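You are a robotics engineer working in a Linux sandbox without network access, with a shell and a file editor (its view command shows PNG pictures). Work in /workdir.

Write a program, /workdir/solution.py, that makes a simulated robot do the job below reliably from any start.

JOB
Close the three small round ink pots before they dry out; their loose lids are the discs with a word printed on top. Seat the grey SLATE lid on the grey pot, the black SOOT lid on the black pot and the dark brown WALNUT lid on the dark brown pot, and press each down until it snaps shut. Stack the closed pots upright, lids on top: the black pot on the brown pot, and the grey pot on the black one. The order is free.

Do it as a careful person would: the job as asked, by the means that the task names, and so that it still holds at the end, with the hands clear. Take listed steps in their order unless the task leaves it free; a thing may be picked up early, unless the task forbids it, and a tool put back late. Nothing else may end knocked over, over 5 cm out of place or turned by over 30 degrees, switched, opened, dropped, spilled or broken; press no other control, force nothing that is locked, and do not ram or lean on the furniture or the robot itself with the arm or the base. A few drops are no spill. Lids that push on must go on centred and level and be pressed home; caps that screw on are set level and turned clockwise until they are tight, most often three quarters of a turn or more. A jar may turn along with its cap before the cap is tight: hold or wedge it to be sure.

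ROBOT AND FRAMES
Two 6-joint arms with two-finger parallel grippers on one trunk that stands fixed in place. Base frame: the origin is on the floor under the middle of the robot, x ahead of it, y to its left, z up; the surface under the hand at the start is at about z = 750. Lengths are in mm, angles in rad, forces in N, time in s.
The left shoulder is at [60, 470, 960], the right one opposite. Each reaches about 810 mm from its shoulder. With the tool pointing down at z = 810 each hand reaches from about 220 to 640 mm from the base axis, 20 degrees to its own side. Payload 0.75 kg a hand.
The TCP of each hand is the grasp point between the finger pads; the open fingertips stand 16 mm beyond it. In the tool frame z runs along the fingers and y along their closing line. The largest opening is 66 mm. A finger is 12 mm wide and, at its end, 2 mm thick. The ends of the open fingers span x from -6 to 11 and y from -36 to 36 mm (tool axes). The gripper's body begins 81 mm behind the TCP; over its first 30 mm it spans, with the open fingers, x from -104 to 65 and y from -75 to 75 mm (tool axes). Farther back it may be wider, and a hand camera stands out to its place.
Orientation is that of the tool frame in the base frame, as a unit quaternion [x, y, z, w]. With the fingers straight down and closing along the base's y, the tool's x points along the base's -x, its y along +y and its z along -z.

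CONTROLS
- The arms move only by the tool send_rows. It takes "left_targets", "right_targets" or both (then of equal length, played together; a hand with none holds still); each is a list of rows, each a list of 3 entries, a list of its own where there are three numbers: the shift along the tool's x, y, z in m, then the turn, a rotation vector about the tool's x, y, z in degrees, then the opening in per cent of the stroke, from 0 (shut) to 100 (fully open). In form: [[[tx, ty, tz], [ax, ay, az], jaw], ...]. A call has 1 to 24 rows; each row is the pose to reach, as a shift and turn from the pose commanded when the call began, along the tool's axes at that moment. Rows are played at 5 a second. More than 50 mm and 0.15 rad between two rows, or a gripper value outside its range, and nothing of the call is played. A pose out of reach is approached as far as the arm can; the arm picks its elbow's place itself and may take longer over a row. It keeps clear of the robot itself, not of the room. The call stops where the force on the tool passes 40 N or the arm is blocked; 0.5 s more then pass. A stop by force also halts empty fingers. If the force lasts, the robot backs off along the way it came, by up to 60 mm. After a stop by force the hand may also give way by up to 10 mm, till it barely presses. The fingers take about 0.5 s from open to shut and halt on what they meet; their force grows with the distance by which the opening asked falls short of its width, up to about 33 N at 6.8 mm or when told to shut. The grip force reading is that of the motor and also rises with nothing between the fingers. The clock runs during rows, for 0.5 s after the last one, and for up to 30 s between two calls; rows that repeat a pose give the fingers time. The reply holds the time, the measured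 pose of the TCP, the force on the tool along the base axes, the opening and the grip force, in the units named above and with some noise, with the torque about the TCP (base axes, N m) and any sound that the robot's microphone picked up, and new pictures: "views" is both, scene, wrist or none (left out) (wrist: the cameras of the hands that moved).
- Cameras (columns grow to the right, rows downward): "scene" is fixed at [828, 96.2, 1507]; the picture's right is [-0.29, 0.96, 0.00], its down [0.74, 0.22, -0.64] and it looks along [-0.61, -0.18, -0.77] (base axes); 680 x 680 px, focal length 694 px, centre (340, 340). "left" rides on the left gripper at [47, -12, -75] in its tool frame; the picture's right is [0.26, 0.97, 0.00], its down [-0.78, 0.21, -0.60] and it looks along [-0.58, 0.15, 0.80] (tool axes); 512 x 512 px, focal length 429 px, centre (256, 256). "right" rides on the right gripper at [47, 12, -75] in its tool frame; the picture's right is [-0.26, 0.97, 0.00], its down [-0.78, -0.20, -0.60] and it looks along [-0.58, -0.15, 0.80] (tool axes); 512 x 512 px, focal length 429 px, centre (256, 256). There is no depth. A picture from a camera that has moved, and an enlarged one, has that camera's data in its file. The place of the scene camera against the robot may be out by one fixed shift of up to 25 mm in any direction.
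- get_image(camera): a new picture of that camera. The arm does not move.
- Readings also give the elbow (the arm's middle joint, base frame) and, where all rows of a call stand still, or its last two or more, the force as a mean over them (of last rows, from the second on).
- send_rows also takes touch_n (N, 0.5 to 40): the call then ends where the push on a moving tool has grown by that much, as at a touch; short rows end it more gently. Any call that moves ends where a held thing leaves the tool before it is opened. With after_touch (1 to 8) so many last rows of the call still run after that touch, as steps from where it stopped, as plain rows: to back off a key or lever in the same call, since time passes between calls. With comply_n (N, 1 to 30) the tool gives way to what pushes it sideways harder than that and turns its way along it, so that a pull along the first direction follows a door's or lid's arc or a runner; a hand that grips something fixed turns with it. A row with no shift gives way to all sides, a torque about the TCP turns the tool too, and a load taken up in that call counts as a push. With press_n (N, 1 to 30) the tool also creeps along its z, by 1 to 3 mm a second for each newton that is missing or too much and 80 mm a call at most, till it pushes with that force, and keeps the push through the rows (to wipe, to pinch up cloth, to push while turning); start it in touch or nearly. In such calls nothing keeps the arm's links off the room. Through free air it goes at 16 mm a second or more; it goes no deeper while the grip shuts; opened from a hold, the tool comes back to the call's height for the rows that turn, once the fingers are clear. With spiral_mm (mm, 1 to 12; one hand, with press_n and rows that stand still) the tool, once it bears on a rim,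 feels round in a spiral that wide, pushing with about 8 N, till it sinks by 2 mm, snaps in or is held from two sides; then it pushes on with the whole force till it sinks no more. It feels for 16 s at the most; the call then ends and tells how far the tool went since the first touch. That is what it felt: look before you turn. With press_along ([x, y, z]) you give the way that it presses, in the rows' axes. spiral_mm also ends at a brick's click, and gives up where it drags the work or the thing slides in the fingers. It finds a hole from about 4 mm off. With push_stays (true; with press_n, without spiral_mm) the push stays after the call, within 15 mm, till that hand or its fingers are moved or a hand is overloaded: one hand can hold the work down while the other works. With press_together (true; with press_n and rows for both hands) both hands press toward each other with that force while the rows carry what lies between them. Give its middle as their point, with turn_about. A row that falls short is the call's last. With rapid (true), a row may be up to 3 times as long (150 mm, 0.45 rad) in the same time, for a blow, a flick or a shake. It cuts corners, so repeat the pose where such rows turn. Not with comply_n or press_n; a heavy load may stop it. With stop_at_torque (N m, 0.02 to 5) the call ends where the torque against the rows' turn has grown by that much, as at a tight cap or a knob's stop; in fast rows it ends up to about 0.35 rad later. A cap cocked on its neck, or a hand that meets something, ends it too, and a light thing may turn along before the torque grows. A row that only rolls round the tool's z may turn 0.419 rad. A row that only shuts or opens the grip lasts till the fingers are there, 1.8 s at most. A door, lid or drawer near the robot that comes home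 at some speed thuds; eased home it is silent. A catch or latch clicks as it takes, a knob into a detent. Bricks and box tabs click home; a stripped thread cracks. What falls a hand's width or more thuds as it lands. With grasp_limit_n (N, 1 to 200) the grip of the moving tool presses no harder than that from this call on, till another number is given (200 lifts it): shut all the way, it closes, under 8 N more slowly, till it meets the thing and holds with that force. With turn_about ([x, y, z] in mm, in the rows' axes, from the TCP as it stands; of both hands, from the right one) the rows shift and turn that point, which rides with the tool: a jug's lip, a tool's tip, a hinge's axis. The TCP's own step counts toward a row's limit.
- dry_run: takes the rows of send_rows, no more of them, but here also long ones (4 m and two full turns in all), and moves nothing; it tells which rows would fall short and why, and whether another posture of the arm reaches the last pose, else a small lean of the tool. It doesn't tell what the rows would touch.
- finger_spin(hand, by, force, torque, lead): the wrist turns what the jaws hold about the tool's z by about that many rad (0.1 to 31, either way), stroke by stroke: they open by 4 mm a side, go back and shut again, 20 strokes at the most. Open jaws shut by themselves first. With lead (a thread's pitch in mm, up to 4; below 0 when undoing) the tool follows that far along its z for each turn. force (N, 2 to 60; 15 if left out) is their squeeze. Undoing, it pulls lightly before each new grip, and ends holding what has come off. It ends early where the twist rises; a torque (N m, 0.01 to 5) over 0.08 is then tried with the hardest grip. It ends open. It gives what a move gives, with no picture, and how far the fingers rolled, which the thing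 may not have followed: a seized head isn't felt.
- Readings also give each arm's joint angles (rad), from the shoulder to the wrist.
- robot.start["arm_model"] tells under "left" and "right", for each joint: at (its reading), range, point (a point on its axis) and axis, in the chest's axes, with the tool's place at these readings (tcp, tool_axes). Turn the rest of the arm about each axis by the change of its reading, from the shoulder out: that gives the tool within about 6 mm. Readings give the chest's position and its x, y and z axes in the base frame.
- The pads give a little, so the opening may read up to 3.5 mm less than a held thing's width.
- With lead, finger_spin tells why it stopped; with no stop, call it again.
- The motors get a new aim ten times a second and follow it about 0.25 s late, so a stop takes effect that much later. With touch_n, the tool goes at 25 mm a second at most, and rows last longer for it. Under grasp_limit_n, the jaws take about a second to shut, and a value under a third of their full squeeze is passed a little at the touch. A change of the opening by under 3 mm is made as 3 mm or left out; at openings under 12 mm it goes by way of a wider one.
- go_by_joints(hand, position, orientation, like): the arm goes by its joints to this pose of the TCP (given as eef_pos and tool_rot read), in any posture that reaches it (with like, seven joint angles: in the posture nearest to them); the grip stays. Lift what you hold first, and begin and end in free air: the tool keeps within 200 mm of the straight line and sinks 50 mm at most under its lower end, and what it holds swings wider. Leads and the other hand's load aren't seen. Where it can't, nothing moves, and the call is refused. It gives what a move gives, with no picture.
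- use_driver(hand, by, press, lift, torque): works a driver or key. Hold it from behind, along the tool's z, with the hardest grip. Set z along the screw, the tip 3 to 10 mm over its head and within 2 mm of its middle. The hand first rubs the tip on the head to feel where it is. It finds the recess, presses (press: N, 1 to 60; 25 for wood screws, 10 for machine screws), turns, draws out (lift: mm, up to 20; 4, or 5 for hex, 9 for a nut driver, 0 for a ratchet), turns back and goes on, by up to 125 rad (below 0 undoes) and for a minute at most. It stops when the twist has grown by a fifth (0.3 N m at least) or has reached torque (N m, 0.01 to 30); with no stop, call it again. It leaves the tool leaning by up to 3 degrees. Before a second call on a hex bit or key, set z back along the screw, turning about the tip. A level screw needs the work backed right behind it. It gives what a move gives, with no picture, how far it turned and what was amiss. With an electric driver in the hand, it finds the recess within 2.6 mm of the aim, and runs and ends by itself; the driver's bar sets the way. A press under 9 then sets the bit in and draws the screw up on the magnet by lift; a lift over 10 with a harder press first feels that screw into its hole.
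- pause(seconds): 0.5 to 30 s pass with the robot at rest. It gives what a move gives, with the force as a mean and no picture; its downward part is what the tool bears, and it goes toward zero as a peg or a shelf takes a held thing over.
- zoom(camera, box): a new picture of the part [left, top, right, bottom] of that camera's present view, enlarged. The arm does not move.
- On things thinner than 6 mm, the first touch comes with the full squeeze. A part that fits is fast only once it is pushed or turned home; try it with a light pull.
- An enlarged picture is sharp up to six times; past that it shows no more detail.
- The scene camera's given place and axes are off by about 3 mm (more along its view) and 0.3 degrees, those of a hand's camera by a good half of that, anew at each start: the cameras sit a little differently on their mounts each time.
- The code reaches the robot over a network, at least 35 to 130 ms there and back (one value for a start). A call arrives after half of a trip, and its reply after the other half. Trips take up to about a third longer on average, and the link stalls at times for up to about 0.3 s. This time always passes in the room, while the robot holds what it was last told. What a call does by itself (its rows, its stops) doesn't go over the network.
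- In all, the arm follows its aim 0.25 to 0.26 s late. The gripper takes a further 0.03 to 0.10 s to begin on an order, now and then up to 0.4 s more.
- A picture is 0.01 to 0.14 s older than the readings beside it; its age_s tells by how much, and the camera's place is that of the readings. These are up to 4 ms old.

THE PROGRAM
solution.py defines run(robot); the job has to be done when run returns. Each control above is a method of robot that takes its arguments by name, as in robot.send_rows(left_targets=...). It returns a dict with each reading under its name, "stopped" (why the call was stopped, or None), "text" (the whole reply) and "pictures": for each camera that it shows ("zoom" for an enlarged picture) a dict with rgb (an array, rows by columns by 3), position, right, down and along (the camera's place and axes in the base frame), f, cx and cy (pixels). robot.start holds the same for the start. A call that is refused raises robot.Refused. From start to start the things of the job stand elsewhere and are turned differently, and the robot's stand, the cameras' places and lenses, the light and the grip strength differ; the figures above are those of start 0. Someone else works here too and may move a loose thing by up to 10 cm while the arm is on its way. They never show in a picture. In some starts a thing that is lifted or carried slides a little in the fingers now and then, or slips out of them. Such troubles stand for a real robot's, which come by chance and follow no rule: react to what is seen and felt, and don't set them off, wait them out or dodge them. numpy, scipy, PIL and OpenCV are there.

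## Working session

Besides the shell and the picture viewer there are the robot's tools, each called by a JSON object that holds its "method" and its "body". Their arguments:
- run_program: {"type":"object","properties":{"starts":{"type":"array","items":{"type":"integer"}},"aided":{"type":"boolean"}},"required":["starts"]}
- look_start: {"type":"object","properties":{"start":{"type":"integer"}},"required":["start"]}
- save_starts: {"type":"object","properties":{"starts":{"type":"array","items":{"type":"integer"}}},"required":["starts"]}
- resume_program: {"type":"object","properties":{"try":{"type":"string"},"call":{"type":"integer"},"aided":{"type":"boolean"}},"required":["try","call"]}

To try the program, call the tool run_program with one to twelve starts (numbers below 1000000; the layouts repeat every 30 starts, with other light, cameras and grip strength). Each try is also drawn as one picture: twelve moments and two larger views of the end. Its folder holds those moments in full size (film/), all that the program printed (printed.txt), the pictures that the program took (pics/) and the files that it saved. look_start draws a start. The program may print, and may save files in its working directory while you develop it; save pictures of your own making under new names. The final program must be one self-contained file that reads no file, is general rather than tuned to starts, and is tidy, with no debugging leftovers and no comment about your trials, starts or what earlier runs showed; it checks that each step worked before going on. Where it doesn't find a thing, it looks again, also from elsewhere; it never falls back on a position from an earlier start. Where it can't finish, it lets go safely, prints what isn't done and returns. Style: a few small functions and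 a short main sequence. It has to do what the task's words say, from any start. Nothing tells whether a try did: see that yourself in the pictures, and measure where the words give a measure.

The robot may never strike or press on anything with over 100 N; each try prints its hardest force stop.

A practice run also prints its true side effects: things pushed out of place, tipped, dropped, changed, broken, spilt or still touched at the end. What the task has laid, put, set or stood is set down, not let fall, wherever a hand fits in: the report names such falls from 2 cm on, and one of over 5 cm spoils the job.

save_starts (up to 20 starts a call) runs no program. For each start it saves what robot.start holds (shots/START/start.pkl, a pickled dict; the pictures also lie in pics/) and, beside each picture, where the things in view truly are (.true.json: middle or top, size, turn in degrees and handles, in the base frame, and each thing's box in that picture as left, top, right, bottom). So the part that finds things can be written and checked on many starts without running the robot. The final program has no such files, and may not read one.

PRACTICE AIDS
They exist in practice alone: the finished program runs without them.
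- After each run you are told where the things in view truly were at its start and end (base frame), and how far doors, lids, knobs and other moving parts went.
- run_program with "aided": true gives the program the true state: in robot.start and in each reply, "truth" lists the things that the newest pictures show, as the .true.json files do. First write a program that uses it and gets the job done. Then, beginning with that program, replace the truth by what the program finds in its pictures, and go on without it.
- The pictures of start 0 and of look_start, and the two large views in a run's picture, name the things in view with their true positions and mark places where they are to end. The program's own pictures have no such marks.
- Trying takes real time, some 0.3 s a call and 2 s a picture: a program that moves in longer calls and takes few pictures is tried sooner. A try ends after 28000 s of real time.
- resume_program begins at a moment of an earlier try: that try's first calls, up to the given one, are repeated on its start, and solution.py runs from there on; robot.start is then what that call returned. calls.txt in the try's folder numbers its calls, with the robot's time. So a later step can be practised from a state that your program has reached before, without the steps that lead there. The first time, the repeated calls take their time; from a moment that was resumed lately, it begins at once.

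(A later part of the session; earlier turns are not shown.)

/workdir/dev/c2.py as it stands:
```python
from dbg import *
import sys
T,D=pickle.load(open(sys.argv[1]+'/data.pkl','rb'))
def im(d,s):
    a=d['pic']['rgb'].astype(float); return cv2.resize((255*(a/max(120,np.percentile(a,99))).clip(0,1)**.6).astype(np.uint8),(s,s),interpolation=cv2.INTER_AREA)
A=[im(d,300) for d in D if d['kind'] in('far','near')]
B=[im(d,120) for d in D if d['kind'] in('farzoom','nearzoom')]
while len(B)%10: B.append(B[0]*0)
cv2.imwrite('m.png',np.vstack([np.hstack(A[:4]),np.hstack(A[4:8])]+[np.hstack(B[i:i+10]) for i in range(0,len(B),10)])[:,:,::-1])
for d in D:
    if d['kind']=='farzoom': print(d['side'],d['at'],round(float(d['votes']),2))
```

{"method": "run_program", "body": {"starts": [3], "aided": true}}

```text
start 3: the program ran to its end; ended at 25 s after 41 calls; force stops 0; side effects: none; picture: runs/008_start3/film.png
truly, at the start (base frame, mm): walnut ink pot middle [443.0, -49.0, 758.0], turned 147.0 degrees; soot ink pot middle [337.0, 14.0, 759.0], turned -66.0 degrees; slate ink pot middle [475.0, -289.0, 757.0], turned 122.0 degrees; walnut ink pot lid middle [360.0, 90.0, 753.0], turned -90.0 degrees; soot ink pot lid middle [360.0, -50.0, 753.0], turned -90.0 degrees; washi tape roll middle [410.0, -310.0, 757.0], turned -90.0 degrees; slate ink pot lid middle [360.0, -190.0, 753.0], turned -90.0 degrees; journal card middle [635.0, 29.0, 766.0], turned 114.0 degrees; red album page middle [644.0, 13.0, 766.0], turned to 180.5 degrees (shut 0.0, open 180.0); album tie middle [643.0, 131.0, 752.0]; chipboard card middle [595.0, 245.0, 750.0], turned -87.0 degrees; album cover middle [642.0, 13.0, 756.0], turned to 180.5 degrees (shut 0.0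, open 180.0); album tie middle [659.0, -257.0, 753.0]; album tie middle [662.0, 123.0, 752.0]; album tie middle [678.0, -280.0, 753.0]; grid craft mat middle [709.0, -279.0, 751.0], turned -90.0 degrees
truly, at the end (base frame, mm): walnut ink pot middle [443.0, -49.0, 758.0], turned 147.0 degrees; soot ink pot middle [337.0, 14.0, 759.0], turned -66.0 degrees; slate ink pot middle [475.0, -289.0, 757.0], turned 122.0 degrees; walnut ink pot lid middle [360.0, 90.0, 753.0], turned -90.0 degrees; soot ink pot lid middle [360.0, -50.0, 753.0], turned -90.0 degrees; slate ink pot lid middle [360.0, -190.0, 753.0], turned -90.0 degrees; washi tape roll middle [410.0, -310.0, 757.0], turned -90.0 degrees; album tie middle [659.0, -257.0, 753.0]; chipboard card middle [595.0, 245.0, 750.0], turned -87.0 degrees; red album page middle [644.0, 13.0, 766.0], turned to 180.5 degrees (shut 0.0, open 180.0); journal card middle [635.0, 29.0, 766.0], turned 114.0 degrees; olive album page middle [707.0, -133.0, 773.0], turned to -0.0 degrees (shut 0.0, open 180.0); striped album page middle [710.0, -133.0, 782.0], turned to -0.0 degrees (shut 0.0, open 180.0); album cover middle [642.0, 13.0, 756.0], turned to 180.5 degrees (shut 0.0, open 180.0); brown album page middle [708.0, -133.0, 764.0], turned to -0.0 degrees (shut 0.0, open 180.0); paper bag album middle [706.0, -130.0, 767.0], turned -66.0 degrees
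truly, parts that move: red album page turns from 0 (shut) to 180 (open) degrees: 180.5 at the start, 180.5 to 180.5 on the way, 180.5 at the end; album cover turns from 0 (shut) to 180 (open) degrees: 180.5 at the start, 180.5 to 180.5 on the way, 180.5 at the end; striped album page turns from 0 (shut) to 180 (open) degrees: -0 at the start, -0 to -0 on the way, -0 at the end; olive album page turns from 0 (shut) to 180 (open) degrees: -0 at the start, -0 to -0 on the way, -0 at the end; brown album page turns from 0 (shut) to 180 (open) degrees: -0 at the start, -0 to -0 on the way, -0 at the end
```

```bash
cd /workdir/dev; python3 c2.py ../runs/008_start3; cut -c1-200 ../runs/008_start3/log.txt
```

```text
left [382.  90. 750.] 0.83
left [358.   13.5 750. ] 0.7
left [584.5 -60.  750. ] 0.54
left [641.5  66.  750. ] 0.49
left [337.   31.5 750. ] 0.47
left [610.   31.5 750. ] 0.46
left [634.   22.5 750. ] 0.46
right [ 413.5 -331.5  750. ] 0.88
right [352.  -70.5 750. ] 0.85
right [328.  -9. 750.] 0.82
right [434.5 -69.  750. ] 0.8
right [ 356.5 -210.   750. ] 0.78
right [ 637.  -271.5  750. ] 0.6
right [ 638.5 -102.   750. ] 0.59
fingers left [ 43.88 -11.81 -74.4 ] 0.86
fingers right [ 46.    12.51 -75.99] 0.88
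move right 2.0 to [ 300. -430.  980.] err [-1.1 -0.7  3.6] dq [-140. -536.  585.    0.  -61. -138.] lag [ 1. -2.  1. -1.  8. -3.] F [11.7  2.9  0.5]
move left 4.2 to [ 284.12  139.5  1096.  ] err [-1.32  1.9   3.1 ] dq [ 142. -466.  240.    2.  209. -116.] lag [ -0. -12.   2.   5.   4.  -3.] F [ 10.6 -14.    7.7]
move left 7.6 to [391.86  -8.32 896.  ] err [ 0.04  0.32 -0.7 ] dq [ -13.  848. -747.    4.  -94. -687.] lag [-2.  9. -4.  4.  1. -4.] F [-19.3  28.1  -4.4]
move left 9.5 to [307.56 129.   896.  ] err [ 0.34 -0.6  -1.7 ] dq [-2.100e+01 -6.670e+02  1.182e+03  1.000e+00 -5.170e+02  1.000e+01] lag [ -3. -16.   1.   4.   2.   1.] F [ 10.3 -15.   -1.5]
move left 11.1 to [289.72  59.11 896.  ] err [0.08 2.59 1.6 ] dq [ 118.  148. -246.    1.  100.   -6.] lag [  1.  19. -14.   6.   3.  -6.] F [-8.7 16.8 -2.2]
move left 14.2 to [300. 430. 980.] err [ 1.6 -2.   1.6] dq [-894. -807.  730.    3.   77.  127.] lag [  5.  -8.  -1. -15.  15.   6.] F [13.  -4.   2.5]
move right 16.5 to [ 278.99 -139.07 1096.  ] err [-2.49 -0.43 -3.1 ] dq [ 824.  504. -925.   -0.  441.  560.] lag [ -8.   9. -14.  13.   3.  -3.] F [ -6.9 -10.8  -7.9]
move right 19.4 to [307.82 -92.61 896.  ] err [ 0.68  1.31 -0.9 ] dq [  -6.  269.  273.   10. -557. -692.] lag [ -1.   6.   4.  15.   0. -11.] F [2.1 3.  5.6]
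move right 21.0 to [289.36 -33.63 896.  ] err [ 4.94 -1.57  0.4 ] dq [  96.  131. -223.    2.   96.  -11.] lag [  3.   5. -12.  13.   5.  -7.] F [ -8.7 -18.   -2.5]
move right 23.5 to [ 408.34 -298.77  896.  ] err [-2.54  2.57 -2.9 ] dq [-619. -322.  519.   -2. -193.   14.] lag [ -5. -19.   3.   5.  -2.  -5.] F [12.2  7.4 -1.4]
move right 25.2 to [ 300.4  -221.42  896.  ] err [1.1  0.72 0.5 ] dq [ 341. -129.  172.  -10.  -53.    8.] lag [ -3. -23.  10.  12.  -7. -12.] F [11.5  9.3 -1.1]
```

View /workdir/dev/m.png

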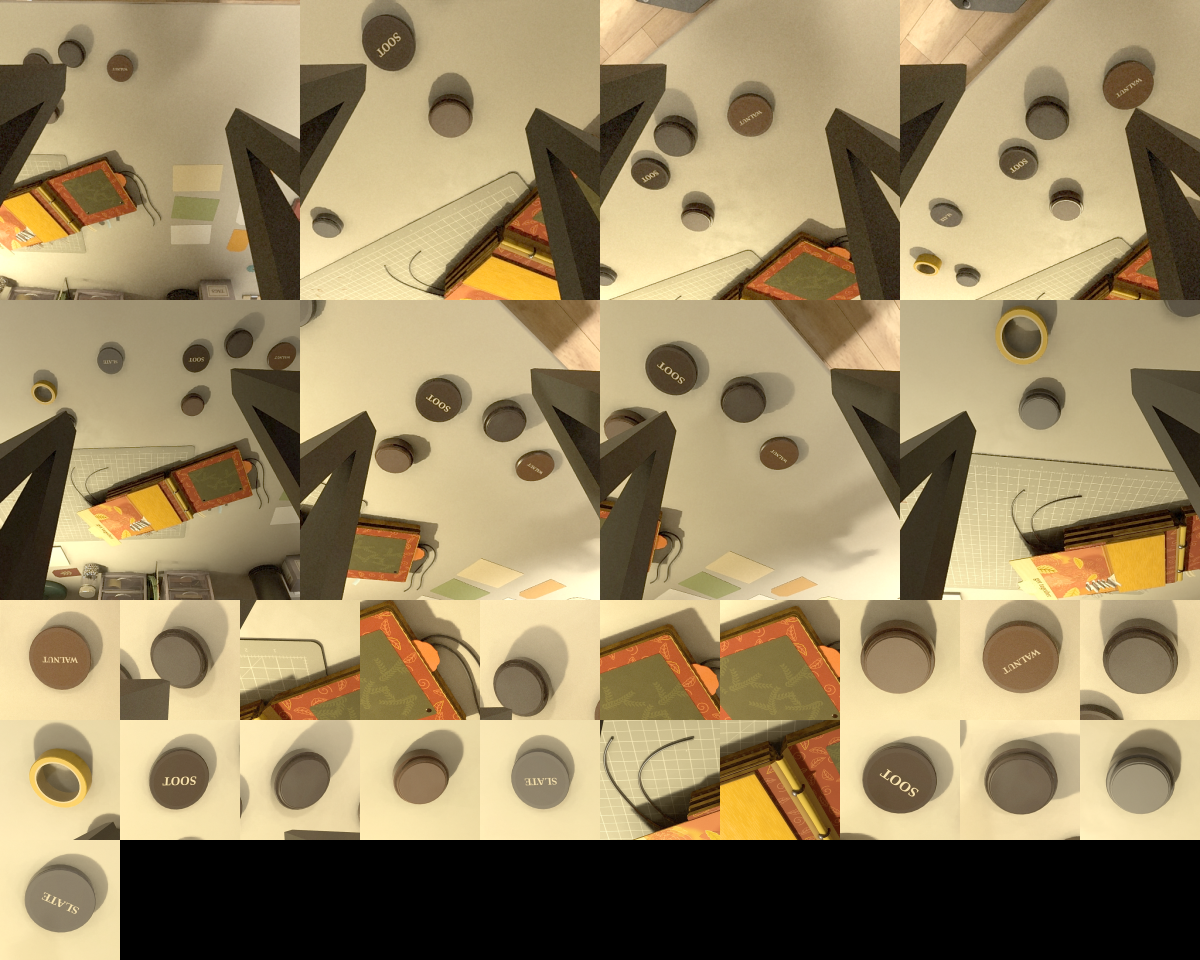

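{"method": "run_program", "body": {"starts": [4,6,7,8,9,10,11,12,13,14,15,16], "aided": true}}

```text
start 4: the program ran to its end; ended at 27 s after 41 calls; force stops 0; side effects: none; picture: runs/009_start4/film.png
truly, at the start (base frame, mm): walnut ink pot middle [363.0, 214.0, 758.0], turned 140.0 degrees; soot ink pot middle [373.0, 56.0, 759.0], turned -106.0 degrees; slate ink pot middle [445.0, -110.0, 757.0], turned 172.0 degrees; walnut ink pot lid middle [310.0, 140.0, 753.0], turned -90.0 degrees; soot ink pot lid middle [310.0, 0.0, 753.0], turned -90.0 degrees; slate ink pot lid middle [310.0, -140.0, 753.0], turned -90.0 degrees; washi tape roll middle [360.0, -260.0, 757.0], turned -90.0 degrees; chipboard card middle [545.0, 295.0, 750.0], turned -87.0 degrees; album tie middle [593.0, 181.0, 752.0]; album tie middle [612.0, 173.0, 752.0]; journal card middle [585.0, 79.0, 766.0], turned 114.0 degrees; chipboard tag middle [535.0, 430.0, 750.0], turned -2.0 degrees; red album page middle [594.0, 63.0, 766.0], turned to 180.5 degrees (shut 0.0, open 180.0); album tie middle [609.0, -207.0, 753.0]; album cover middle [592.0, 63.0, 756.0], turned to 180.5 degrees (shut 0.0, open 180.0); striped album page middle [660.0, -83.0, 782.0], turned to -0.0 degrees (shut 0.0, open 180.0)
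truly, at the end (base frame, mm): walnut ink pot middle [363.0, 214.0, 758.0], turned 140.0 degrees; soot ink pot middle [373.0, 56.0, 759.0], turned -106.0 degrees; slate ink pot middle [445.0, -110.0, 757.0], turned 172.0 degrees; walnut ink pot lid middle [310.0, 140.0, 753.0], turned -90.0 degrees; soot ink pot lid middle [310.0, 0.0, 753.0], turned -90.0 degrees; slate ink pot lid middle [310.0, -140.0, 753.0], turned -90.0 degrees; washi tape roll middle [360.0, -260.0, 757.0], turned -90.0 degrees; chipboard card middle [545.0, 295.0, 750.0], turned -87.0 degrees; album tie middle [609.0, -207.0, 753.0]; album tie middle [628.0, -230.0, 753.0]; olive album page middle [657.0, -83.0, 773.0], turned to -0.0 degrees (shut 0.0, open 180.0); striped album page middle [660.0, -83.0, 782.0], turned to -0.0 degrees (shut 0.0, open 180.0); grid craft mat middle [659.0, -229.0, 751.0], turned -90.0 degrees; brown album page middle [658.0, -83.0, 764.0], turned to -0.0 degrees (shut 0.0, open 180.0); red album page middle [594.0, 63.0, 766.0], turned to 180.5 degrees (shut 0.0, open 180.0); paper bag album middle [656.0, -80.0, 767.0], turned -66.0 degrees
truly, parts that move: red album page turns from 0 (shut) to 180 (open) degrees: 180.5 at the start, 180.5 to 180.5 on the way, 180.5 at the end; album cover turns from 0 (shut) to 180 (open) degrees: 180.5 at the start, 180.5 to 180.5 on the way, 180.5 at the end; striped album page turns from 0 (shut) to 180 (open) degrees: -0 at the start, -0 to -0 on the way, -0 at the end; embosser crank turns from 0 (shut) to 1800 (open) degrees: 0 at the start, 0 to 0 on the way, 0 at the end; olive album page turns from 0 (shut) to 180 (open) degrees: -0 at the start, -0 to -0 on the way, -0 at the end; brown album page turns from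 0 (shut) to 180 (open) degrees: -0 at the start, -0 to -0 on the way, -0 at the end

start 6: the program ran to its end; ended at 29 s after 41 calls; force stops 0; side effects: none; picture: runs/009_start6/film.png
truly, at the start (base frame, mm): walnut ink pot middle [437.0, 85.0, 758.0], turned -78.0 degrees; soot ink pot middle [414.0, -20.0, 759.0], turned 10.0 degrees; slate ink pot middle [378.0, -175.0, 757.0], turned 100.0 degrees; walnut ink pot lid middle [310.0, 90.0, 753.0], turned -90.0 degrees; soot ink pot lid middle [310.0, -50.0, 753.0], turned -90.0 degrees; chipboard card middle [545.0, 245.0, 750.0], turned -87.0 degrees; album tie middle [593.0, 131.0, 752.0]; slate ink pot lid middle [310.0, -190.0, 753.0], turned -90.0 degrees; album tie middle [612.0, 123.0, 752.0]; journal card middle [585.0, 29.0, 766.0], turned 114.0 degrees; red album page middle [594.0, 13.0, 766.0], turned to 180.5 degrees (shut 0.0, open 180.0); album cover middle [592.0, 13.0, 756.0], turned to 180.5 degrees (shut 0.0, open 180.0); washi tape roll middle [360.0, -310.0, 757.0], turned -90.0 degrees; chipboard tag middle [535.0, 380.0, 750.0], turned -2.0 degrees; chipboard card middle [640.0, 250.0, 750.0], turned -94.0 degrees; chipboard tag middle [645.0, 380.0, 750.0], turned 3.0 degrees
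truly, at the end (base frame, mm): walnut ink pot middle [437.0, 85.0, 758.0], turned -78.0 degrees; soot ink pot middle [414.0, -20.0, 759.0], turned 10.0 degrees; slate ink pot middle [378.0, -175.0, 757.0], turned 100.0 degrees; walnut ink pot lid middle [310.0, 90.0, 753.0], turned -90.0 degrees; soot ink pot lid middle [310.0, -50.0, 753.0], turned -90.0 degrees; slate ink pot lid middle [310.0, -190.0, 753.0], turned -90.0 degrees; washi tape roll middle [360.0, -310.0, 757.0], turned -90.0 degrees; chipboard tag middle [535.0, 380.0, 750.0], turned -2.0 degrees; album tie middle [609.0, -257.0, 753.0]; chipboard card middle [545.0, 245.0, 750.0], turned -87.0 degrees; album tie middle [628.0, -280.0, 753.0]; grid craft mat middle [659.0, -279.0, 751.0], turned -90.0 degrees; olive album page middle [657.0, -133.0, 773.0], turned to -0.0 degrees (shut 0.0, open 180.0); striped album page middle [660.0, -133.0, 782.0], turned to -0.0 degrees (shut 0.0, open 180.0); brown album page middle [658.0, -133.0, 764.0], turned to -0.0 degrees (shut 0.0, open 180.0); paper bag album middle [656.0, -130.0, 767.0], turned -66.0 degrees
truly, parts that move: red album page turns from 0 (shut) to 180 (open) degrees: 180.5 at the start, 180.5 to 180.5 on the way, 180.5 at the end; album cover turns from 0 (shut) to 180 (open) degrees: 180.5 at the start, 180.5 to 180.5 on the way, 180.5 at the end; striped album page turns from 0 (shut) to 180 (open) degrees: -0 at the start, -0 to -0 on the way, -0 at the end; olive album page turns from 0 (shut) to 180 (open) degrees: -0 at the start, -0 to -0 on the way, -0 at the end; brown album page turns from 0 (shut) to 180 (open) degrees: -0 at the start, -0 to -0 on the way, -0 at the end

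start 7: the program ran to its end; ended at 30 s after 41 calls; force stops 0; side effects: none; picture: runs/009_start7/film.png
truly, at the start (base frame, mm): walnut ink pot middle [558.0, 136.0, 758.0], turned 92.0 degrees; soot ink pot middle [483.0, 27.0, 759.0], turned 15.0 degrees; slate ink pot middle [433.0, -122.0, 757.0], turned -145.0 degrees; walnut ink pot lid middle [410.0, 90.0, 753.0], turned -90.0 degrees; soot ink pot lid middle [410.0, -50.0, 753.0], turned -90.0 degrees; slate ink pot lid middle [410.0, -190.0, 753.0], turned -90.0 degrees; washi tape roll middle [460.0, -310.0, 757.0], turned -90.0 degrees; chipboard card middle [645.0, 245.0, 750.0], turned -87.0 degrees; chipboard tag middle [635.0, 380.0, 750.0], turned -2.0 degrees; album tie middle [693.0, 131.0, 752.0]; journal card middle [685.0, 30.0, 766.0], turned 114.0 degrees; red album page middle [694.0, 13.0, 766.0], turned to 180.5 degrees (shut 0.0, open 180.0); album tie middle [709.0, -257.0, 753.0]; album cover middle [692.0, 13.0, 756.0], turned to 180.5 degrees (shut 0.0, open 180.0); album tie middle [712.0, 124.0, 752.0]; striped album page middle [760.0, -133.0, 782.0], turned to -0.0 degrees (shut 0.0, open 180.0)
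truly, at the end (base frame, mm): walnut ink pot middle [558.0, 136.0, 758.0], turned 92.0 degrees; soot ink pot middle [483.0, 27.0, 759.0], turned 15.0 degrees; slate ink pot middle [433.0, -122.0, 757.0], turned -145.0 degrees; walnut ink pot lid middle [410.0, 90.0, 753.0], turned -90.0 degrees; soot ink pot lid middle [410.0, -50.0, 753.0], turned -90.0 degrees; slate ink pot lid middle [410.0, -190.0, 753.0], turned -90.0 degrees; washi tape roll middle [460.0, -310.0, 757.0], turned -90.0 degrees; album tie middle [709.0, -257.0, 753.0]; album tie middle [728.0, -280.0, 753.0]; olive album page middle [757.0, -133.0, 773.0], turned to -0.0 degrees (shut 0.0, open 180.0); striped album page middle [760.0, -133.0, 782.0], turned to -0.0 degrees (shut 0.0, open 180.0); red album page middle [694.0, 13.0, 766.0], turned to 180.5 degrees (shut 0.0, open 180.0); journal card middle [685.0, 30.0, 766.0], turned 114.0 degrees; album cover middle [692.0, 13.0, 756.0], turned to 180.5 degrees (shut 0.0, open 180.0); brown album page middle [758.0, -133.0, 764.0], turned to -0.0 degrees (shut 0.0, open 180.0); grid craft mat middle [759.0, -279.0, 751.0], turned -90.0 degrees
truly, parts that move: red album page turns from 0 (shut) to 180 (open) degrees: 180.5 at the start, 180.5 to 180.5 on the way, 180.5 at the end; album cover turns from 0 (shut) to 180 (open) degrees: 180.5 at the start, 180.5 to 180.5 on the way, 180.5 at the end; striped album page turns from 0 (shut) to 180 (open) degrees: -0 at the start, -0 to -0 on the way, -0 at the end; olive album page turns from 0 (shut) to 180 (open) degrees: -0 at the start, -0 to -0 on the way, -0 at the end; brown album page turns from 0 (shut) to 180 (open) degrees: -0 at the start, -0 to -0 on the way, -0 at the end

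start 8: the program ran to its end; ended at 28 s after 41 calls; force stops 0; side effects: none; picture: runs/009_start8/film.png
truly, at the start (base frame, mm): walnut ink pot middle [468.0, 15.0, 758.0], turned -9.0 degrees; soot ink pot middle [465.0, -69.0, 759.0], turned 68.0 degrees; slate ink pot middle [512.0, -254.0, 757.0], turned -68.0 degrees; walnut ink pot lid middle [360.0, 90.0, 753.0], turned -90.0 degrees; soot ink pot lid middle [360.0, -50.0, 753.0], turned -90.0 degrees; slate ink pot lid middle [360.0, -190.0, 753.0], turned -90.0 degrees; washi tape roll middle [410.0, -310.0, 757.0], turned -90.0 degrees; journal card middle [635.0, 29.0, 766.0], turned 114.0 degrees; red album page middle [644.0, 13.0, 766.0], turned to 180.5 degrees (shut 0.0, open 180.0); album cover middle [642.0, 13.0, 756.0], turned to 180.5 degrees (shut 0.0, open 180.0); album tie middle [643.0, 131.0, 752.0]; album tie middle [662.0, 123.0, 752.0]; chipboard card middle [595.0, 245.0, 750.0], turned -87.0 degrees; lace tag middle [717.0, -122.0, 785.0], turned -44.0 degrees; striped album page middle [710.0, -133.0, 782.0], turned to -0.0 degrees (shut 0.0, open 180.0); olive album page middle [707.0, -133.0, 773.0], turned to -0.0 degrees (shut 0.0, open 180.0)
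truly, at the end (base frame, mm): walnut ink pot middle [468.0, 15.0, 758.0], turned -9.0 degrees; soot ink pot middle [465.0, -69.0, 759.0], turned 68.0 degrees; slate ink pot middle [512.0, -254.0, 757.0], turned -68.0 degrees; walnut ink pot lid middle [360.0, 90.0, 753.0], turned -90.0 degrees; soot ink pot lid middle [360.0, -50.0, 753.0], turned -90.0 degrees; slate ink pot lid middle [360.0, -190.0, 753.0], turned -90.0 degrees; washi tape roll middle [410.0, -310.0, 757.0], turned -90.0 degrees; album tie middle [659.0, -257.0, 753.0]; album tie middle [678.0, -280.0, 753.0]; chipboard card middle [595.0, 245.0, 750.0], turned -87.0 degrees; olive album page middle [707.0, -133.0, 773.0], turned to -0.0 degrees (shut 0.0, open 180.0); striped album page middle [710.0, -133.0, 782.0], turned to -0.0 degrees (shut 0.0, open 180.0); red album page middle [644.0, 13.0, 766.0], turned to 180.5 degrees (shut 0.0, open 180.0); journal card middle [635.0, 29.0, 766.0], turned 114.0 degrees; album cover middle [642.0, 13.0, 756.0], turned to 180.5 degrees (shut 0.0, open 180.0); grid craft mat middle [709.0, -279.0, 751.0], turned -90.0 degrees
truly, parts that move: red album page turns from 0 (shut) to 180 (open) degrees: 180.5 at the start, 180.5 to 180.5 on the way, 180.5 at the end; album cover turns from 0 (shut) to 180 (open) degrees: 180.5 at the start, 180.5 to 180.5 on the way, 180.5 at the end; striped album page turns from 0 (shut) to 180 (open) degrees: -0 at the start, -0 to -0 on the way, -0 at the end; olive album page turns from 0 (shut) to 180 (open) degrees: -0 at the start, -0 to -0 on the way, -0 at the end; brown album page turns from 0 (shut) to 180 (open) degrees: -0 at the start, -0 to -0 on the way, -0 at the end

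start 9: the program ran to its end; ended at 28 s after 41 calls; force stops 0; side effects: none; picture: runs/009_start9/film.png
truly, at the start (base frame, mm): walnut ink pot middle [382.0, 25.0, 758.0], turned 62.0 degrees; soot ink pot middle [456.0, -91.0, 759.0], turned 128.0 degrees; slate ink pot middle [344.0, -284.0, 757.0], turned 49.0 degrees; walnut ink pot lid middle [360.0, 90.0, 753.0], turned -90.0 degrees; soot ink pot lid middle [360.0, -50.0, 753.0], turned -90.0 degrees; washi tape roll middle [410.0, -310.0, 757.0], turned -90.0 degrees; slate ink pot lid middle [360.0, -190.0, 753.0], turned -90.0 degrees; album tie middle [659.0, -257.0, 753.0]; album tie middle [678.0, -280.0, 753.0]; journal card middle [635.0, 29.0, 766.0], turned 114.0 degrees; red album page middle [644.0, 13.0, 766.0], turned to 180.5 degrees (shut 0.0, open 180.0); album cover middle [642.0, 13.0, 756.0], turned to 180.5 degrees (shut 0.0, open 180.0); album tie middle [643.0, 131.0, 752.0]; chipboard card middle [595.0, 245.0, 750.0], turned -87.0 degrees; grid craft mat middle [709.0, -279.0, 751.0], turned -90.0 degrees; album tie middle [662.0, 123.0, 752.0]
truly, at the end (base frame, mm): walnut ink pot middle [382.0, 25.0, 758.0], turned 62.0 degrees; soot ink pot middle [456.0, -91.0, 759.0], turned 128.0 degrees; slate ink pot middle [344.0, -284.0, 757.0], turned 49.0 degrees; walnut ink pot lid middle [360.0, 90.0, 753.0], turned -90.0 degrees; soot ink pot lid middle [360.0, -50.0, 753.0], turned -90.0 degrees; slate ink pot lid middle [360.0, -190.0, 753.0], turned -90.0 degrees; washi tape roll middle [410.0, -310.0, 757.0], turned -90.0 degrees; album tie middle [659.0, -257.0, 753.0]; album tie middle [678.0, -280.0, 753.0]; chipboard card middle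 [595.0, 245.0, 750.0], turned -87.0 degrees; olive album page middle [707.0, -133.0, 773.0], turned to -0.0 degrees (shut 0.0, open 180.0); striped album page middle [710.0, -133.0, 782.0], turned to -0.0 degrees (shut 0.0, open 180.0); red album page middle [644.0, 13.0, 766.0], turned to 180.5 degrees (shut 0.0, open 180.0); journal card middle [635.0, 29.0, 766.0], turned 114.0 degrees; album cover middle [642.0, 13.0, 756.0], turned to 180.5 degrees (shut 0.0, open 180.0); grid craft mat middle [709.0, -279.0, 751.0], turned -90.0 degrees
truly, parts that move: red album page turns from 0 (shut) to 180 (open) degrees: 180.5 at the start, 180.5 to 180.5 on the way, 180.5 at the end; album cover turns from 0 (shut) to 180 (open) degrees: 180.5 at the start, 180.5 to 180.5 on the way, 180.5 at the end; striped album page turns from 0 (shut) to 180 (open) degrees: -0 at the start, -0 to -0 on the way, -0 at the end; olive album page turns from 0 (shut) to 180 (open) degrees: -0 at the start, -0 to -0 on the way, -0 at the end; brown album page turns from 0 (shut) to 180 (open) degrees: -0 at the start, -0 to -0 on the way, -0 at the end

start 10: the program ran to its end; ended at 28 s after 41 calls; force stops 0; side effects: none; picture: runs/009_start10/film.png
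truly, at the start (base frame, mm): walnut ink pot middle [339.0, 206.0, 758.0], turned -44.0 degrees; soot ink pot middle [471.0, -28.0, 759.0], turned -57.0 degrees; slate ink pot middle [506.0, -106.0, 757.0], turned -67.0 degrees; walnut ink pot lid middle [360.0, 140.0, 753.0], turned -90.0 degrees; soot ink pot lid middle [360.0, 0.0, 753.0], turned -90.0 degrees; slate ink pot lid middle [360.0, -140.0, 753.0], turned -90.0 degrees; washi tape roll middle [410.0, -260.0, 757.0], turned -90.0 degrees; journal card middle [635.0, 79.0, 766.0], turned 114.0 degrees; red album page middle [644.0, 63.0, 766.0], turned to 180.5 degrees (shut 0.0, open 180.0); chipboard card middle [595.0, 295.0, 750.0], turned -87.0 degrees; album cover middle [642.0, 63.0, 756.0], turned to 180.5 degrees (shut 0.0, open 180.0); album tie middle [643.0, 181.0, 752.0]; album tie middle [659.0, -207.0, 753.0]; album tie middle [662.0, 173.0, 752.0]
truly, at the end (base frame, mm): walnut ink pot middle [339.0, 206.0, 758.0], turned -44.0 degrees; soot ink pot middle [471.0, -28.0, 759.0], turned -57.0 degrees; slate ink pot middle [506.0, -106.0, 757.0], turned -67.0 degrees; walnut ink pot lid middle [360.0, 140.0, 753.0], turned -90.0 degrees; soot ink pot lid middle [360.0, 0.0, 753.0], turned -90.0 degrees; slate ink pot lid middle [360.0, -140.0, 753.0], turned -90.0 degrees; washi tape roll middle [410.0, -260.0, 757.0], turned -90.0 degrees; album tie middle [659.0, -207.0, 753.0]; chipboard card middle [595.0, 295.0, 750.0], turned -87.0 degrees; album tie middle [678.0, -230.0, 753.0]; olive album page middle [707.0, -83.0, 773.0], turned to -0.0 degrees (shut 0.0, open 180.0); striped album page middle [710.0, -83.0, 782.0], turned to -0.0 degrees (shut 0.0, open 180.0); grid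 craft mat middle [709.0, -229.0, 751.0], turned -90.0 degrees; brown album page middle [708.0, -83.0, 764.0], turned to -0.0 degrees (shut 0.0, open 180.0); red album page middle [644.0, 63.0, 766.0], turned to 180.5 degrees (shut 0.0, open 180.0); paper bag album middle [706.0, -80.0, 767.0], turned -66.0 degrees
truly, parts that move: red album page turns from 0 (shut) to 180 (open) degrees: 180.5 at the start, 180.5 to 180.5 on the way, 180.5 at the end; album cover turns from 0 (shut) to 180 (open) degrees: 180.5 at the start, 180.5 to 180.5 on the way, 180.5 at the end; striped album page turns from 0 (shut) to 180 (open) degrees: -0 at the start, -0 to -0 on the way, -0 at the end; olive album page turns from 0 (shut) to 180 (open) degrees: -0 at the start, -0 to -0 on the way, -0 at the end; brown album page turns from 0 (shut) to 180 (open) degrees: -0 at the start, -0 to -0 on the way, -0 at the end

start 11: the program ran to its end; ended at 30 s after 41 calls; force stops 0; side effects: none; picture: runs/009_start11/film.png
truly, at the start (base frame, mm): walnut ink pot middle [452.0, 48.0, 758.0], turned 107.0 degrees; soot ink pot middle [445.0, -34.0, 759.0], turned -156.0 degrees; slate ink pot middle [481.0, -319.0, 757.0], turned 139.0 degrees; walnut ink pot lid middle [360.0, 90.0, 753.0], turned -90.0 degrees; soot ink pot lid middle [360.0, -50.0, 753.0], turned -90.0 degrees; washi tape roll middle [410.0, -310.0, 757.0], turned -90.0 degrees; slate ink pot lid middle [360.0, -190.0, 753.0], turned -90.0 degrees; album tie middle [659.0, -257.0, 753.0]; journal card middle [635.0, 30.0, 766.0], turned 114.0 degrees; album tie middle [678.0, -280.0, 753.0]; red album page middle [644.0, 13.0, 766.0], turned to 180.5 degrees (shut 0.0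, open 180.0); album cover middle [642.0, 13.0, 756.0], turned to 180.5 degrees (shut 0.0, open 180.0); chipboard card middle [595.0, 245.0, 750.0], turned -87.0 degrees; album tie middle [643.0, 131.0, 752.0]; album tie middle [662.0, 124.0, 752.0]; grid craft mat middle [709.0, -279.0, 751.0], turned -90.0 degrees
truly, at the end (base frame, mm): walnut ink pot middle [452.0, 48.0, 758.0], turned 107.0 degrees; soot ink pot middle [445.0, -34.0, 759.0], turned -156.0 degrees; slate ink pot middle [481.0, -319.0, 757.0], turned 139.0 degrees; walnut ink pot lid middle [360.0, 90.0, 753.0], turned -90.0 degrees; soot ink pot lid middle [360.0, -50.0, 753.0], turned -90.0 degrees; slate ink pot lid middle [360.0, -190.0, 753.0], turned -90.0 degrees; washi tape roll middle [410.0, -310.0, 757.0], turned -90.0 degrees; album tie middle [659.0, -257.0, 753.0]; album tie middle [678.0, -280.0, 753.0]; chipboard card middle [595.0, 245.0, 750.0], turned -87.0 degrees; red album page middle [644.0, 13.0, 766.0], turned to 180.5 degrees (shut 0.0, open 180.0); journal card middle [635.0, 30.0, 766.0], turned 114.0 degrees; olive album page middle [707.0, -133.0, 773.0], turned to -0.0 degrees (shut 0.0, open 180.0); striped album page middle [710.0, -133.0, 782.0], turned to -0.0 degrees (shut 0.0, open 180.0); album cover middle [642.0, 13.0, 756.0], turned to 180.5 degrees (shut 0.0, open 180.0); brown album page middle [708.0, -133.0, 764.0], turned to -0.0 degrees (shut 0.0, open 180.0)
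truly, parts that move: red album page turns from 0 (shut) to 180 (open) degrees: 180.5 at the start, 180.5 to 180.5 on the way, 180.5 at the end; album cover turns from 0 (shut) to 180 (open) degrees: 180.5 at the start, 180.5 to 180.5 on the way, 180.5 at the end; striped album page turns from 0 (shut) to 180 (open) degrees: -0 at the start, -0 to -0 on the way, -0 at the end; olive album page turns from 0 (shut) to 180 (open) degrees: -0 at the start, -0 to -0 on the way, -0 at the end; brown album page turns from 0 (shut) to 180 (open) degrees: -0 at the start, -0 to -0 on the way, -0 at the end

start 12: the program ran to its end; ended at 28 s after 41 calls; force stops 0; side effects: none; picture: runs/009_start12/film.png
truly, at the start (base frame, mm): walnut ink pot middle [543.0, 126.0, 758.0], turned -129.0 degrees; soot ink pot middle [391.0, -69.0, 759.0], turned 7.0 degrees; slate ink pot middle [560.0, -191.0, 757.0], turned 160.0 degrees; walnut ink pot lid middle [410.0, 140.0, 753.0], turned -90.0 degrees; soot ink pot lid middle [410.0, 0.0, 753.0], turned -90.0 degrees; slate ink pot lid middle [410.0, -140.0, 753.0], turned -90.0 degrees; washi tape roll middle [460.0, -260.0, 757.0], turned -90.0 degrees; album tie middle [709.0, -207.0, 753.0]; album tie middle [728.0, -230.0, 753.0]; striped album page middle [760.0, -83.0, 782.0], turned to -0.0 degrees (shut 0.0, open 180.0); olive album page middle [757.0, -83.0, 773.0], turned to -0.0 degrees (shut 0.0, open 180.0); red album page middle [694.0, 63.0, 766.0], turned to 180.5 degrees (shut 0.0, open 180.0); lace tag middle [767.0, -72.0, 785.0], turned -44.0 degrees; journal card middle [685.0, 79.0, 766.0], turned 114.0 degrees; brown album page middle [758.0, -83.0, 764.0], turned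 to -0.0 degrees (shut 0.0, open 180.0); paper bag album middle [756.0, -80.0, 767.0], turned -66.0 degrees
truly, at the end (base frame, mm): walnut ink pot middle [543.0, 126.0, 758.0], turned -129.0 degrees; soot ink pot middle [391.0, -69.0, 759.0], turned 7.0 degrees; slate ink pot middle [560.0, -191.0, 757.0], turned 160.0 degrees; walnut ink pot lid middle [410.0, 140.0, 753.0], turned -90.0 degrees; soot ink pot lid middle [410.0, 0.0, 753.0], turned -90.0 degrees; slate ink pot lid middle [410.0, -140.0, 753.0], turned -90.0 degrees; washi tape roll middle [460.0, -260.0, 757.0], turned -90.0 degrees; colored pencil middle [435.0, 684.0, 753.0], turned -117.0 degrees; album tie middle [709.0, -207.0, 753.0]; album tie middle [728.0, -230.0, 753.0]; chipboard tag middle [635.0, 430.0, 750.0], turned -2.0 degrees; colored pencil middle [448.0, 751.0, 753.0], turned -103.0 degrees; torn blotted tag middle [628.0, 565.0, 750.0], turned -76.0 degrees; olive album page middle [757.0, -83.0, 773.0], turned to -0.0 degrees (shut 0.0, open 180.0); striped album page middle [760.0, -83.0, 782.0], turned to -0.0 degrees (shut 0.0, open 180.0); grid craft mat middle [759.0, -229.0, 751.0], turned -90.0 degrees
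truly, parts that move: striped album page turns from 0 (shut) to 180 (open) degrees: -0 at the start, -0 to -0 on the way, -0 at the end; olive album page turns from 0 (shut) to 180 (open) degrees: -0 at the start, -0 to -0 on the way, -0 at the end; red album page turns from 0 (shut) to 180 (open) degrees: 180.5 at the start, 180.5 to 180.5 on the way, 180.5 at the end; brown album page turns from 0 (shut) to 180 (open) degrees: -0 at the start, -0 to -0 on the way, -0 at the end; album cover turns from 0 (shut) to 180 (open) degrees: 180.5 at the start, 180.5 to 180.5 on the way, 180.5 at the end

start 13: the program ran to its end; ended at 30 s after 41 calls; force stops 0; side effects: none; picture: runs/009_start13/film.png
truly, at the start (base frame, mm): walnut ink pot middle [510.0, 3.0, 758.0], turned 158.0 degrees; soot ink pot middle [428.0, -116.0, 759.0], turned -153.0 degrees; slate ink pot middle [540.0, -120.0, 757.0], turned -170.0 degrees; walnut ink pot lid middle [410.0, 90.0, 753.0], turned -90.0 degrees; soot ink pot lid middle [410.0, -50.0, 753.0], turned -90.0 degrees; slate ink pot lid middle [410.0, -190.0, 753.0], turned -90.0 degrees; washi tape roll middle [460.0, -310.0, 757.0], turned -90.0 degrees; album tie middle [709.0, -257.0, 753.0]; chipboard card middle [645.0, 245.0, 750.0], turned -87.0 degrees; journal card middle [685.0, 29.0, 766.0], turned 114.0 degrees; red album page middle [694.0, 13.0, 766.0], turned to 180.5 degrees (shut 0.0, open 180.0); album tie middle [693.0, 131.0, 752.0]; album cover middle [692.0, 13.0, 756.0], turned to 180.5 degrees (shut 0.0, open 180.0); album tie middle [728.0, -280.0, 753.0]; striped album page middle [760.0, -133.0, 782.0], turned to -0.0 degrees (shut 0.0, open 180.0); olive album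 page middle [757.0, -133.0, 773.0], turned to -0.0 degrees (shut 0.0, open 180.0)
truly, at the end (base frame, mm): walnut ink pot middle [510.0, 3.0, 758.0], turned 158.0 degrees; soot ink pot middle [428.0, -116.0, 759.0], turned -153.0 degrees; slate ink pot middle [540.0, -120.0, 757.0], turned -170.0 degrees; walnut ink pot lid middle [410.0, 90.0, 753.0], turned -90.0 degrees; soot ink pot lid middle [410.0, -50.0, 753.0], turned -90.0 degrees; slate ink pot lid middle [410.0, -190.0, 753.0], turned -90.0 degrees; washi tape roll middle [460.0, -310.0, 757.0], turned -90.0 degrees; album tie middle [709.0, -257.0, 753.0]; album tie middle [728.0, -280.0, 753.0]; red album page middle [694.0, 13.0, 766.0], turned to 180.5 degrees (shut 0.0, open 180.0); journal card middle [685.0, 29.0, 766.0], turned 114.0 degrees; album cover middle [692.0, 13.0, 756.0], turned to 180.5 degrees (shut 0.0, open 180.0); olive album page middle [757.0, -133.0, 773.0], turned to -0.0 degrees (shut 0.0, open 180.0); striped album page middle [760.0, -133.0, 782.0], turned to -0.0 degrees (shut 0.0, open 180.0); brown album page middle [758.0, -133.0, 764.0], turned to -0.0 degrees (shut 0.0, open 180.0); paper bag album middle [756.0, -130.0, 767.0], turned -66.0 degrees
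truly, parts that move: red album page turns from 0 (shut) to 180 (open) degrees: 180.5 at the start, 180.5 to 180.5 on the way, 180.5 at the end; album cover turns from 0 (shut) to 180 (open) degrees: 180.5 at the start, 180.5 to 180.5 on the way, 180.5 at the end; striped album page turns from 0 (shut) to 180 (open) degrees: -0 at the start, -0 to -0 on the way, -0 at the end; olive album page turns from 0 (shut) to 180 (open) degrees: -0 at the start, -0 to -0 on the way, -0 at the end; brown album page turns from 0 (shut) to 180 (open) degrees: -0 at the start, -0 to -0 on the way, -0 at the end

start 14: the program ran to its end; ended at 27 s after 41 calls; force stops 0; side effects: none; picture: runs/009_start14/film.png
truly, at the start (base frame, mm): walnut ink pot middle [383.0, 77.0, 758.0], turned -90.0 degrees; soot ink pot middle [491.0, -19.0, 759.0], turned 132.0 degrees; slate ink pot middle [432.0, -148.0, 757.0], turned -19.0 degrees; walnut ink pot lid middle [360.0, 140.0, 753.0], turned -90.0 degrees; soot ink pot lid middle [360.0, 0.0, 753.0], turned -90.0 degrees; slate ink pot lid middle [360.0, -140.0, 753.0], turned -90.0 degrees; washi tape roll middle [410.0, -260.0, 757.0], turned -90.0 degrees; chipboard card middle [595.0, 295.0, 750.0], turned -87.0 degrees; album tie middle [643.0, 181.0, 752.0]; journal card middle [635.0, 80.0, 766.0], turned 114.0 degrees; red album page middle [644.0, 63.0, 766.0], turned to 180.5 degrees (shut 0.0, open 180.0); album tie middle [662.0, 174.0, 752.0]; album cover middle [642.0, 63.0, 756.0], turned to 180.5 degrees (shut 0.0, open 180.0); chipboard tag middle [585.0, 430.0, 750.0], turned -2.0 degrees; chipboard card middle [690.0, 300.0, 750.0], turned -94.0 degrees; album tie middle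 [659.0, -207.0, 753.0]
truly, at the end (base frame, mm): walnut ink pot middle [383.0, 77.0, 758.0], turned -90.0 degrees; soot ink pot middle [491.0, -19.0, 759.0], turned 132.0 degrees; slate ink pot middle [432.0, -148.0, 757.0], turned -19.0 degrees; walnut ink pot lid middle [360.0, 140.0, 753.0], turned -90.0 degrees; soot ink pot lid middle [360.0, 0.0, 753.0], turned -90.0 degrees; slate ink pot lid middle [360.0, -140.0, 753.0], turned -90.0 degrees; washi tape roll middle [410.0, -260.0, 757.0], turned -90.0 degrees; album tie middle [659.0, -207.0, 753.0]; chipboard card middle [595.0, 295.0, 750.0], turned -87.0 degrees; album tie middle [678.0, -230.0, 753.0]; olive album page middle [707.0, -83.0, 773.0], turned to -0.0 degrees (shut 0.0, open 180.0); striped album page middle [710.0, -83.0, 782.0], turned to -0.0 degrees (shut 0.0, open 180.0); red album page middle [644.0, 63.0, 766.0], turned to 180.5 degrees (shut 0.0, open 180.0); journal card middle [635.0, 80.0, 766.0], turned 114.0 degrees; grid craft mat middle [709.0, -229.0, 751.0], turned -90.0 degrees; brown album page middle [708.0, -83.0, 764.0], turned to -0.0 degrees (shut 0.0, open 180.0)
truly, parts that move: red album page turns from 0 (shut) to 180 (open) degrees: 180.5 at the start, 180.5 to 180.5 on the way, 180.5 at the end; album cover turns from 0 (shut) to 180 (open) degrees: 180.5 at the start, 180.5 to 180.5 on the way, 180.5 at the end; striped album page turns from 0 (shut) to 180 (open) degrees: -0 at the start, -0 to -0 on the way, -0 at the end; olive album page turns from 0 (shut) to 180 (open) degrees: -0 at the start, -0 to -0 on the way, -0 at the end; brown album page turns from 0 (shut) to 180 (open) degrees: -0 at the start, -0 to -0 on the way, -0 at the end

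start 15: the program ran to its end; ended at 28 s after 41 calls; force stops 0; side effects: none; picture: runs/009_start15/film.png
truly, at the start (base frame, mm): walnut ink pot middle [407.0, 209.0, 758.0], turned -37.0 degrees; soot ink pot middle [485.0, -59.0, 759.0], turned 55.0 degrees; slate ink pot middle [489.0, -287.0, 757.0], turned 48.0 degrees; walnut ink pot lid middle [360.0, 90.0, 753.0], turned -90.0 degrees; soot ink pot lid middle [360.0, -50.0, 753.0], turned -90.0 degrees; washi tape roll middle [410.0, -310.0, 757.0], turned -90.0 degrees; slate ink pot lid middle [360.0, -190.0, 753.0], turned -90.0 degrees; journal card middle [635.0, 29.0, 766.0], turned 114.0 degrees; red album page middle [644.0, 13.0, 766.0], turned to 180.5 degrees (shut 0.0, open 180.0); album tie middle [643.0, 131.0, 752.0]; album cover middle [642.0, 13.0, 756.0], turned to 180.5 degrees (shut 0.0, open 180.0); chipboard card middle [595.0, 245.0, 750.0], turned -87.0 degrees; album tie middle [662.0, 123.0, 752.0]; album tie middle [659.0, -257.0, 753.0]; album tie middle [678.0, -280.0, 753.0]; chipboard card middle [690.0, 250.0, 750.0], turned -94.0 degrees
truly, at the end (base frame, mm): walnut ink pot middle [407.0, 209.0, 758.0], turned -37.0 degrees; soot ink pot middle [485.0, -59.0, 759.0], turned 55.0 degrees; slate ink pot middle [489.0, -287.0, 757.0], turned 48.0 degrees; walnut ink pot lid middle [360.0, 90.0, 753.0], turned -90.0 degrees; soot ink pot lid middle [360.0, -50.0, 753.0], turned -90.0 degrees; slate ink pot lid middle [360.0, -190.0, 753.0], turned -90.0 degrees; washi tape roll middle [410.0, -310.0, 757.0], turned -90.0 degrees; album tie middle [659.0, -257.0, 753.0]; album tie middle [678.0, -280.0, 753.0]; chipboard card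 middle [595.0, 245.0, 750.0], turned -87.0 degrees; olive album page middle [707.0, -133.0, 773.0], turned to -0.0 degrees (shut 0.0, open 180.0); striped album page middle [710.0, -133.0, 782.0], turned to -0.0 degrees (shut 0.0, open 180.0); grid craft mat middle [709.0, -279.0, 751.0], turned -90.0 degrees; brown album page middle [708.0, -133.0, 764.0], turned to -0.0 degrees (shut 0.0, open 180.0); paper bag album middle [706.0, -130.0, 767.0], turned -66.0 degrees; red album page middle [644.0, 13.0, 766.0], turned to 180.5 degrees (shut 0.0, open 180.0)
truly, parts that move: red album page turns from 0 (shut) to 180 (open) degrees: 180.5 at the start, 180.5 to 180.5 on the way, 180.5 at the end; album cover turns from 0 (shut) to 180 (open) degrees: 180.5 at the start, 180.5 to 180.5 on the way, 180.5 at the end; striped album page turns from 0 (shut) to 180 (open) degrees: -0 at the start, -0 to -0 on the way, -0 at the end; olive album page turns from 0 (shut) to 180 (open) degrees: -0 at the start, -0 to -0 on the way, -0 at the end; brown album page turns from 0 (shut) to 180 (open) degrees: -0 at the start, -0 to -0 on the way, -0 at the end

start 16: the program ran to its end; ended at 30 s after 41 calls; force stops 0; side effects: none; picture: runs/009_start16/film.png
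truly, at the start (base frame, mm): walnut ink pot middle [480.0, 120.0, 758.0], turned 141.0 degrees; soot ink pot middle [440.0, -92.0, 759.0], turned 63.0 degrees; slate ink pot middle [434.0, -213.0, 757.0], turned -46.0 degrees; walnut ink pot lid middle [360.0, 40.0, 753.0], turned -90.0 degrees; soot ink pot lid middle [360.0, -100.0, 753.0], turned -90.0 degrees; slate ink pot lid middle [360.0, -240.0, 753.0], turned -90.0 degrees; chipboard card middle [595.0, 195.0, 750.0], turned -87.0 degrees; washi tape roll middle [410.0, -360.0, 757.0], turned -90.0 degrees; album tie middle [643.0, 81.0, 752.0]; journal card middle [635.0, -21.0, 766.0], turned 114.0 degrees; red album page middle [644.0, -37.0, 766.0], turned to 180.5 degrees (shut 0.0, open 180.0); album cover middle [642.0, -37.0, 756.0], turned to 180.5 degrees (shut 0.0, open 180.0); album tie middle [662.0, 73.0, 752.0]; chipboard tag middle [585.0, 330.0, 750.0], turned -2.0 degrees; chipboard card middle [690.0, 200.0, 750.0], turned -94.0 degrees
truly, at the end (base frame, mm): walnut ink pot middle [480.0, 120.0, 758.0], turned 141.0 degrees; soot ink pot middle [440.0, -92.0, 759.0], turned 63.0 degrees; slate ink pot middle [434.0, -213.0, 757.0], turned -46.0 degrees; walnut ink pot lid middle [360.0, 40.0, 753.0], turned -90.0 degrees; soot ink pot lid middle [360.0, -100.0, 753.0], turned -90.0 degrees; slate ink pot lid middle [360.0, -240.0, 753.0], turned -90.0 degrees; washi tape roll middle [410.0, -360.0, 757.0], turned -90.0 degrees; album tie middle [659.0, -307.0, 753.0]; album tie middle [678.0, -330.0, 753.0]; red album page middle [644.0, -37.0, 766.0], turned to 180.5 degrees (shut 0.0, open 180.0); journal card middle [635.0, -21.0, 766.0], turned 114.0 degrees; olive album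 page middle [707.0, -183.0, 773.0], turned to -0.0 degrees (shut 0.0, open 180.0); striped album page middle [710.0, -183.0, 782.0], turned to -0.0 degrees (shut 0.0, open 180.0); album cover middle [642.0, -37.0, 756.0], turned to 180.5 degrees (shut 0.0, open 180.0); brown album page middle [708.0, -183.0, 764.0], turned to -0.0 degrees (shut 0.0, open 180.0); paper bag album middle [706.0, -180.0, 767.0], turned -66.0 degrees
truly, parts that move: red album page turns from 0 (shut) to 180 (open) degrees: 180.5 at the start, 180.5 to 180.5 on the way, 180.5 at the end; album cover turns from 0 (shut) to 180 (open) degrees: 180.5 at the start, 180.5 to 180.5 on the way, 180.5 at the end; striped album page turns from 0 (shut) to 180 (open) degrees: -0 at the start, -0 to -0 on the way, -0 at the end; olive album page turns from 0 (shut) to 180 (open) degrees: -0 at the start, -0 to -0 on the way, -0 at the end; brown album page turns from 0 (shut) to 180 (open) degrees: -0 at the start, -0 to -0 on the way, -0 at the end
```

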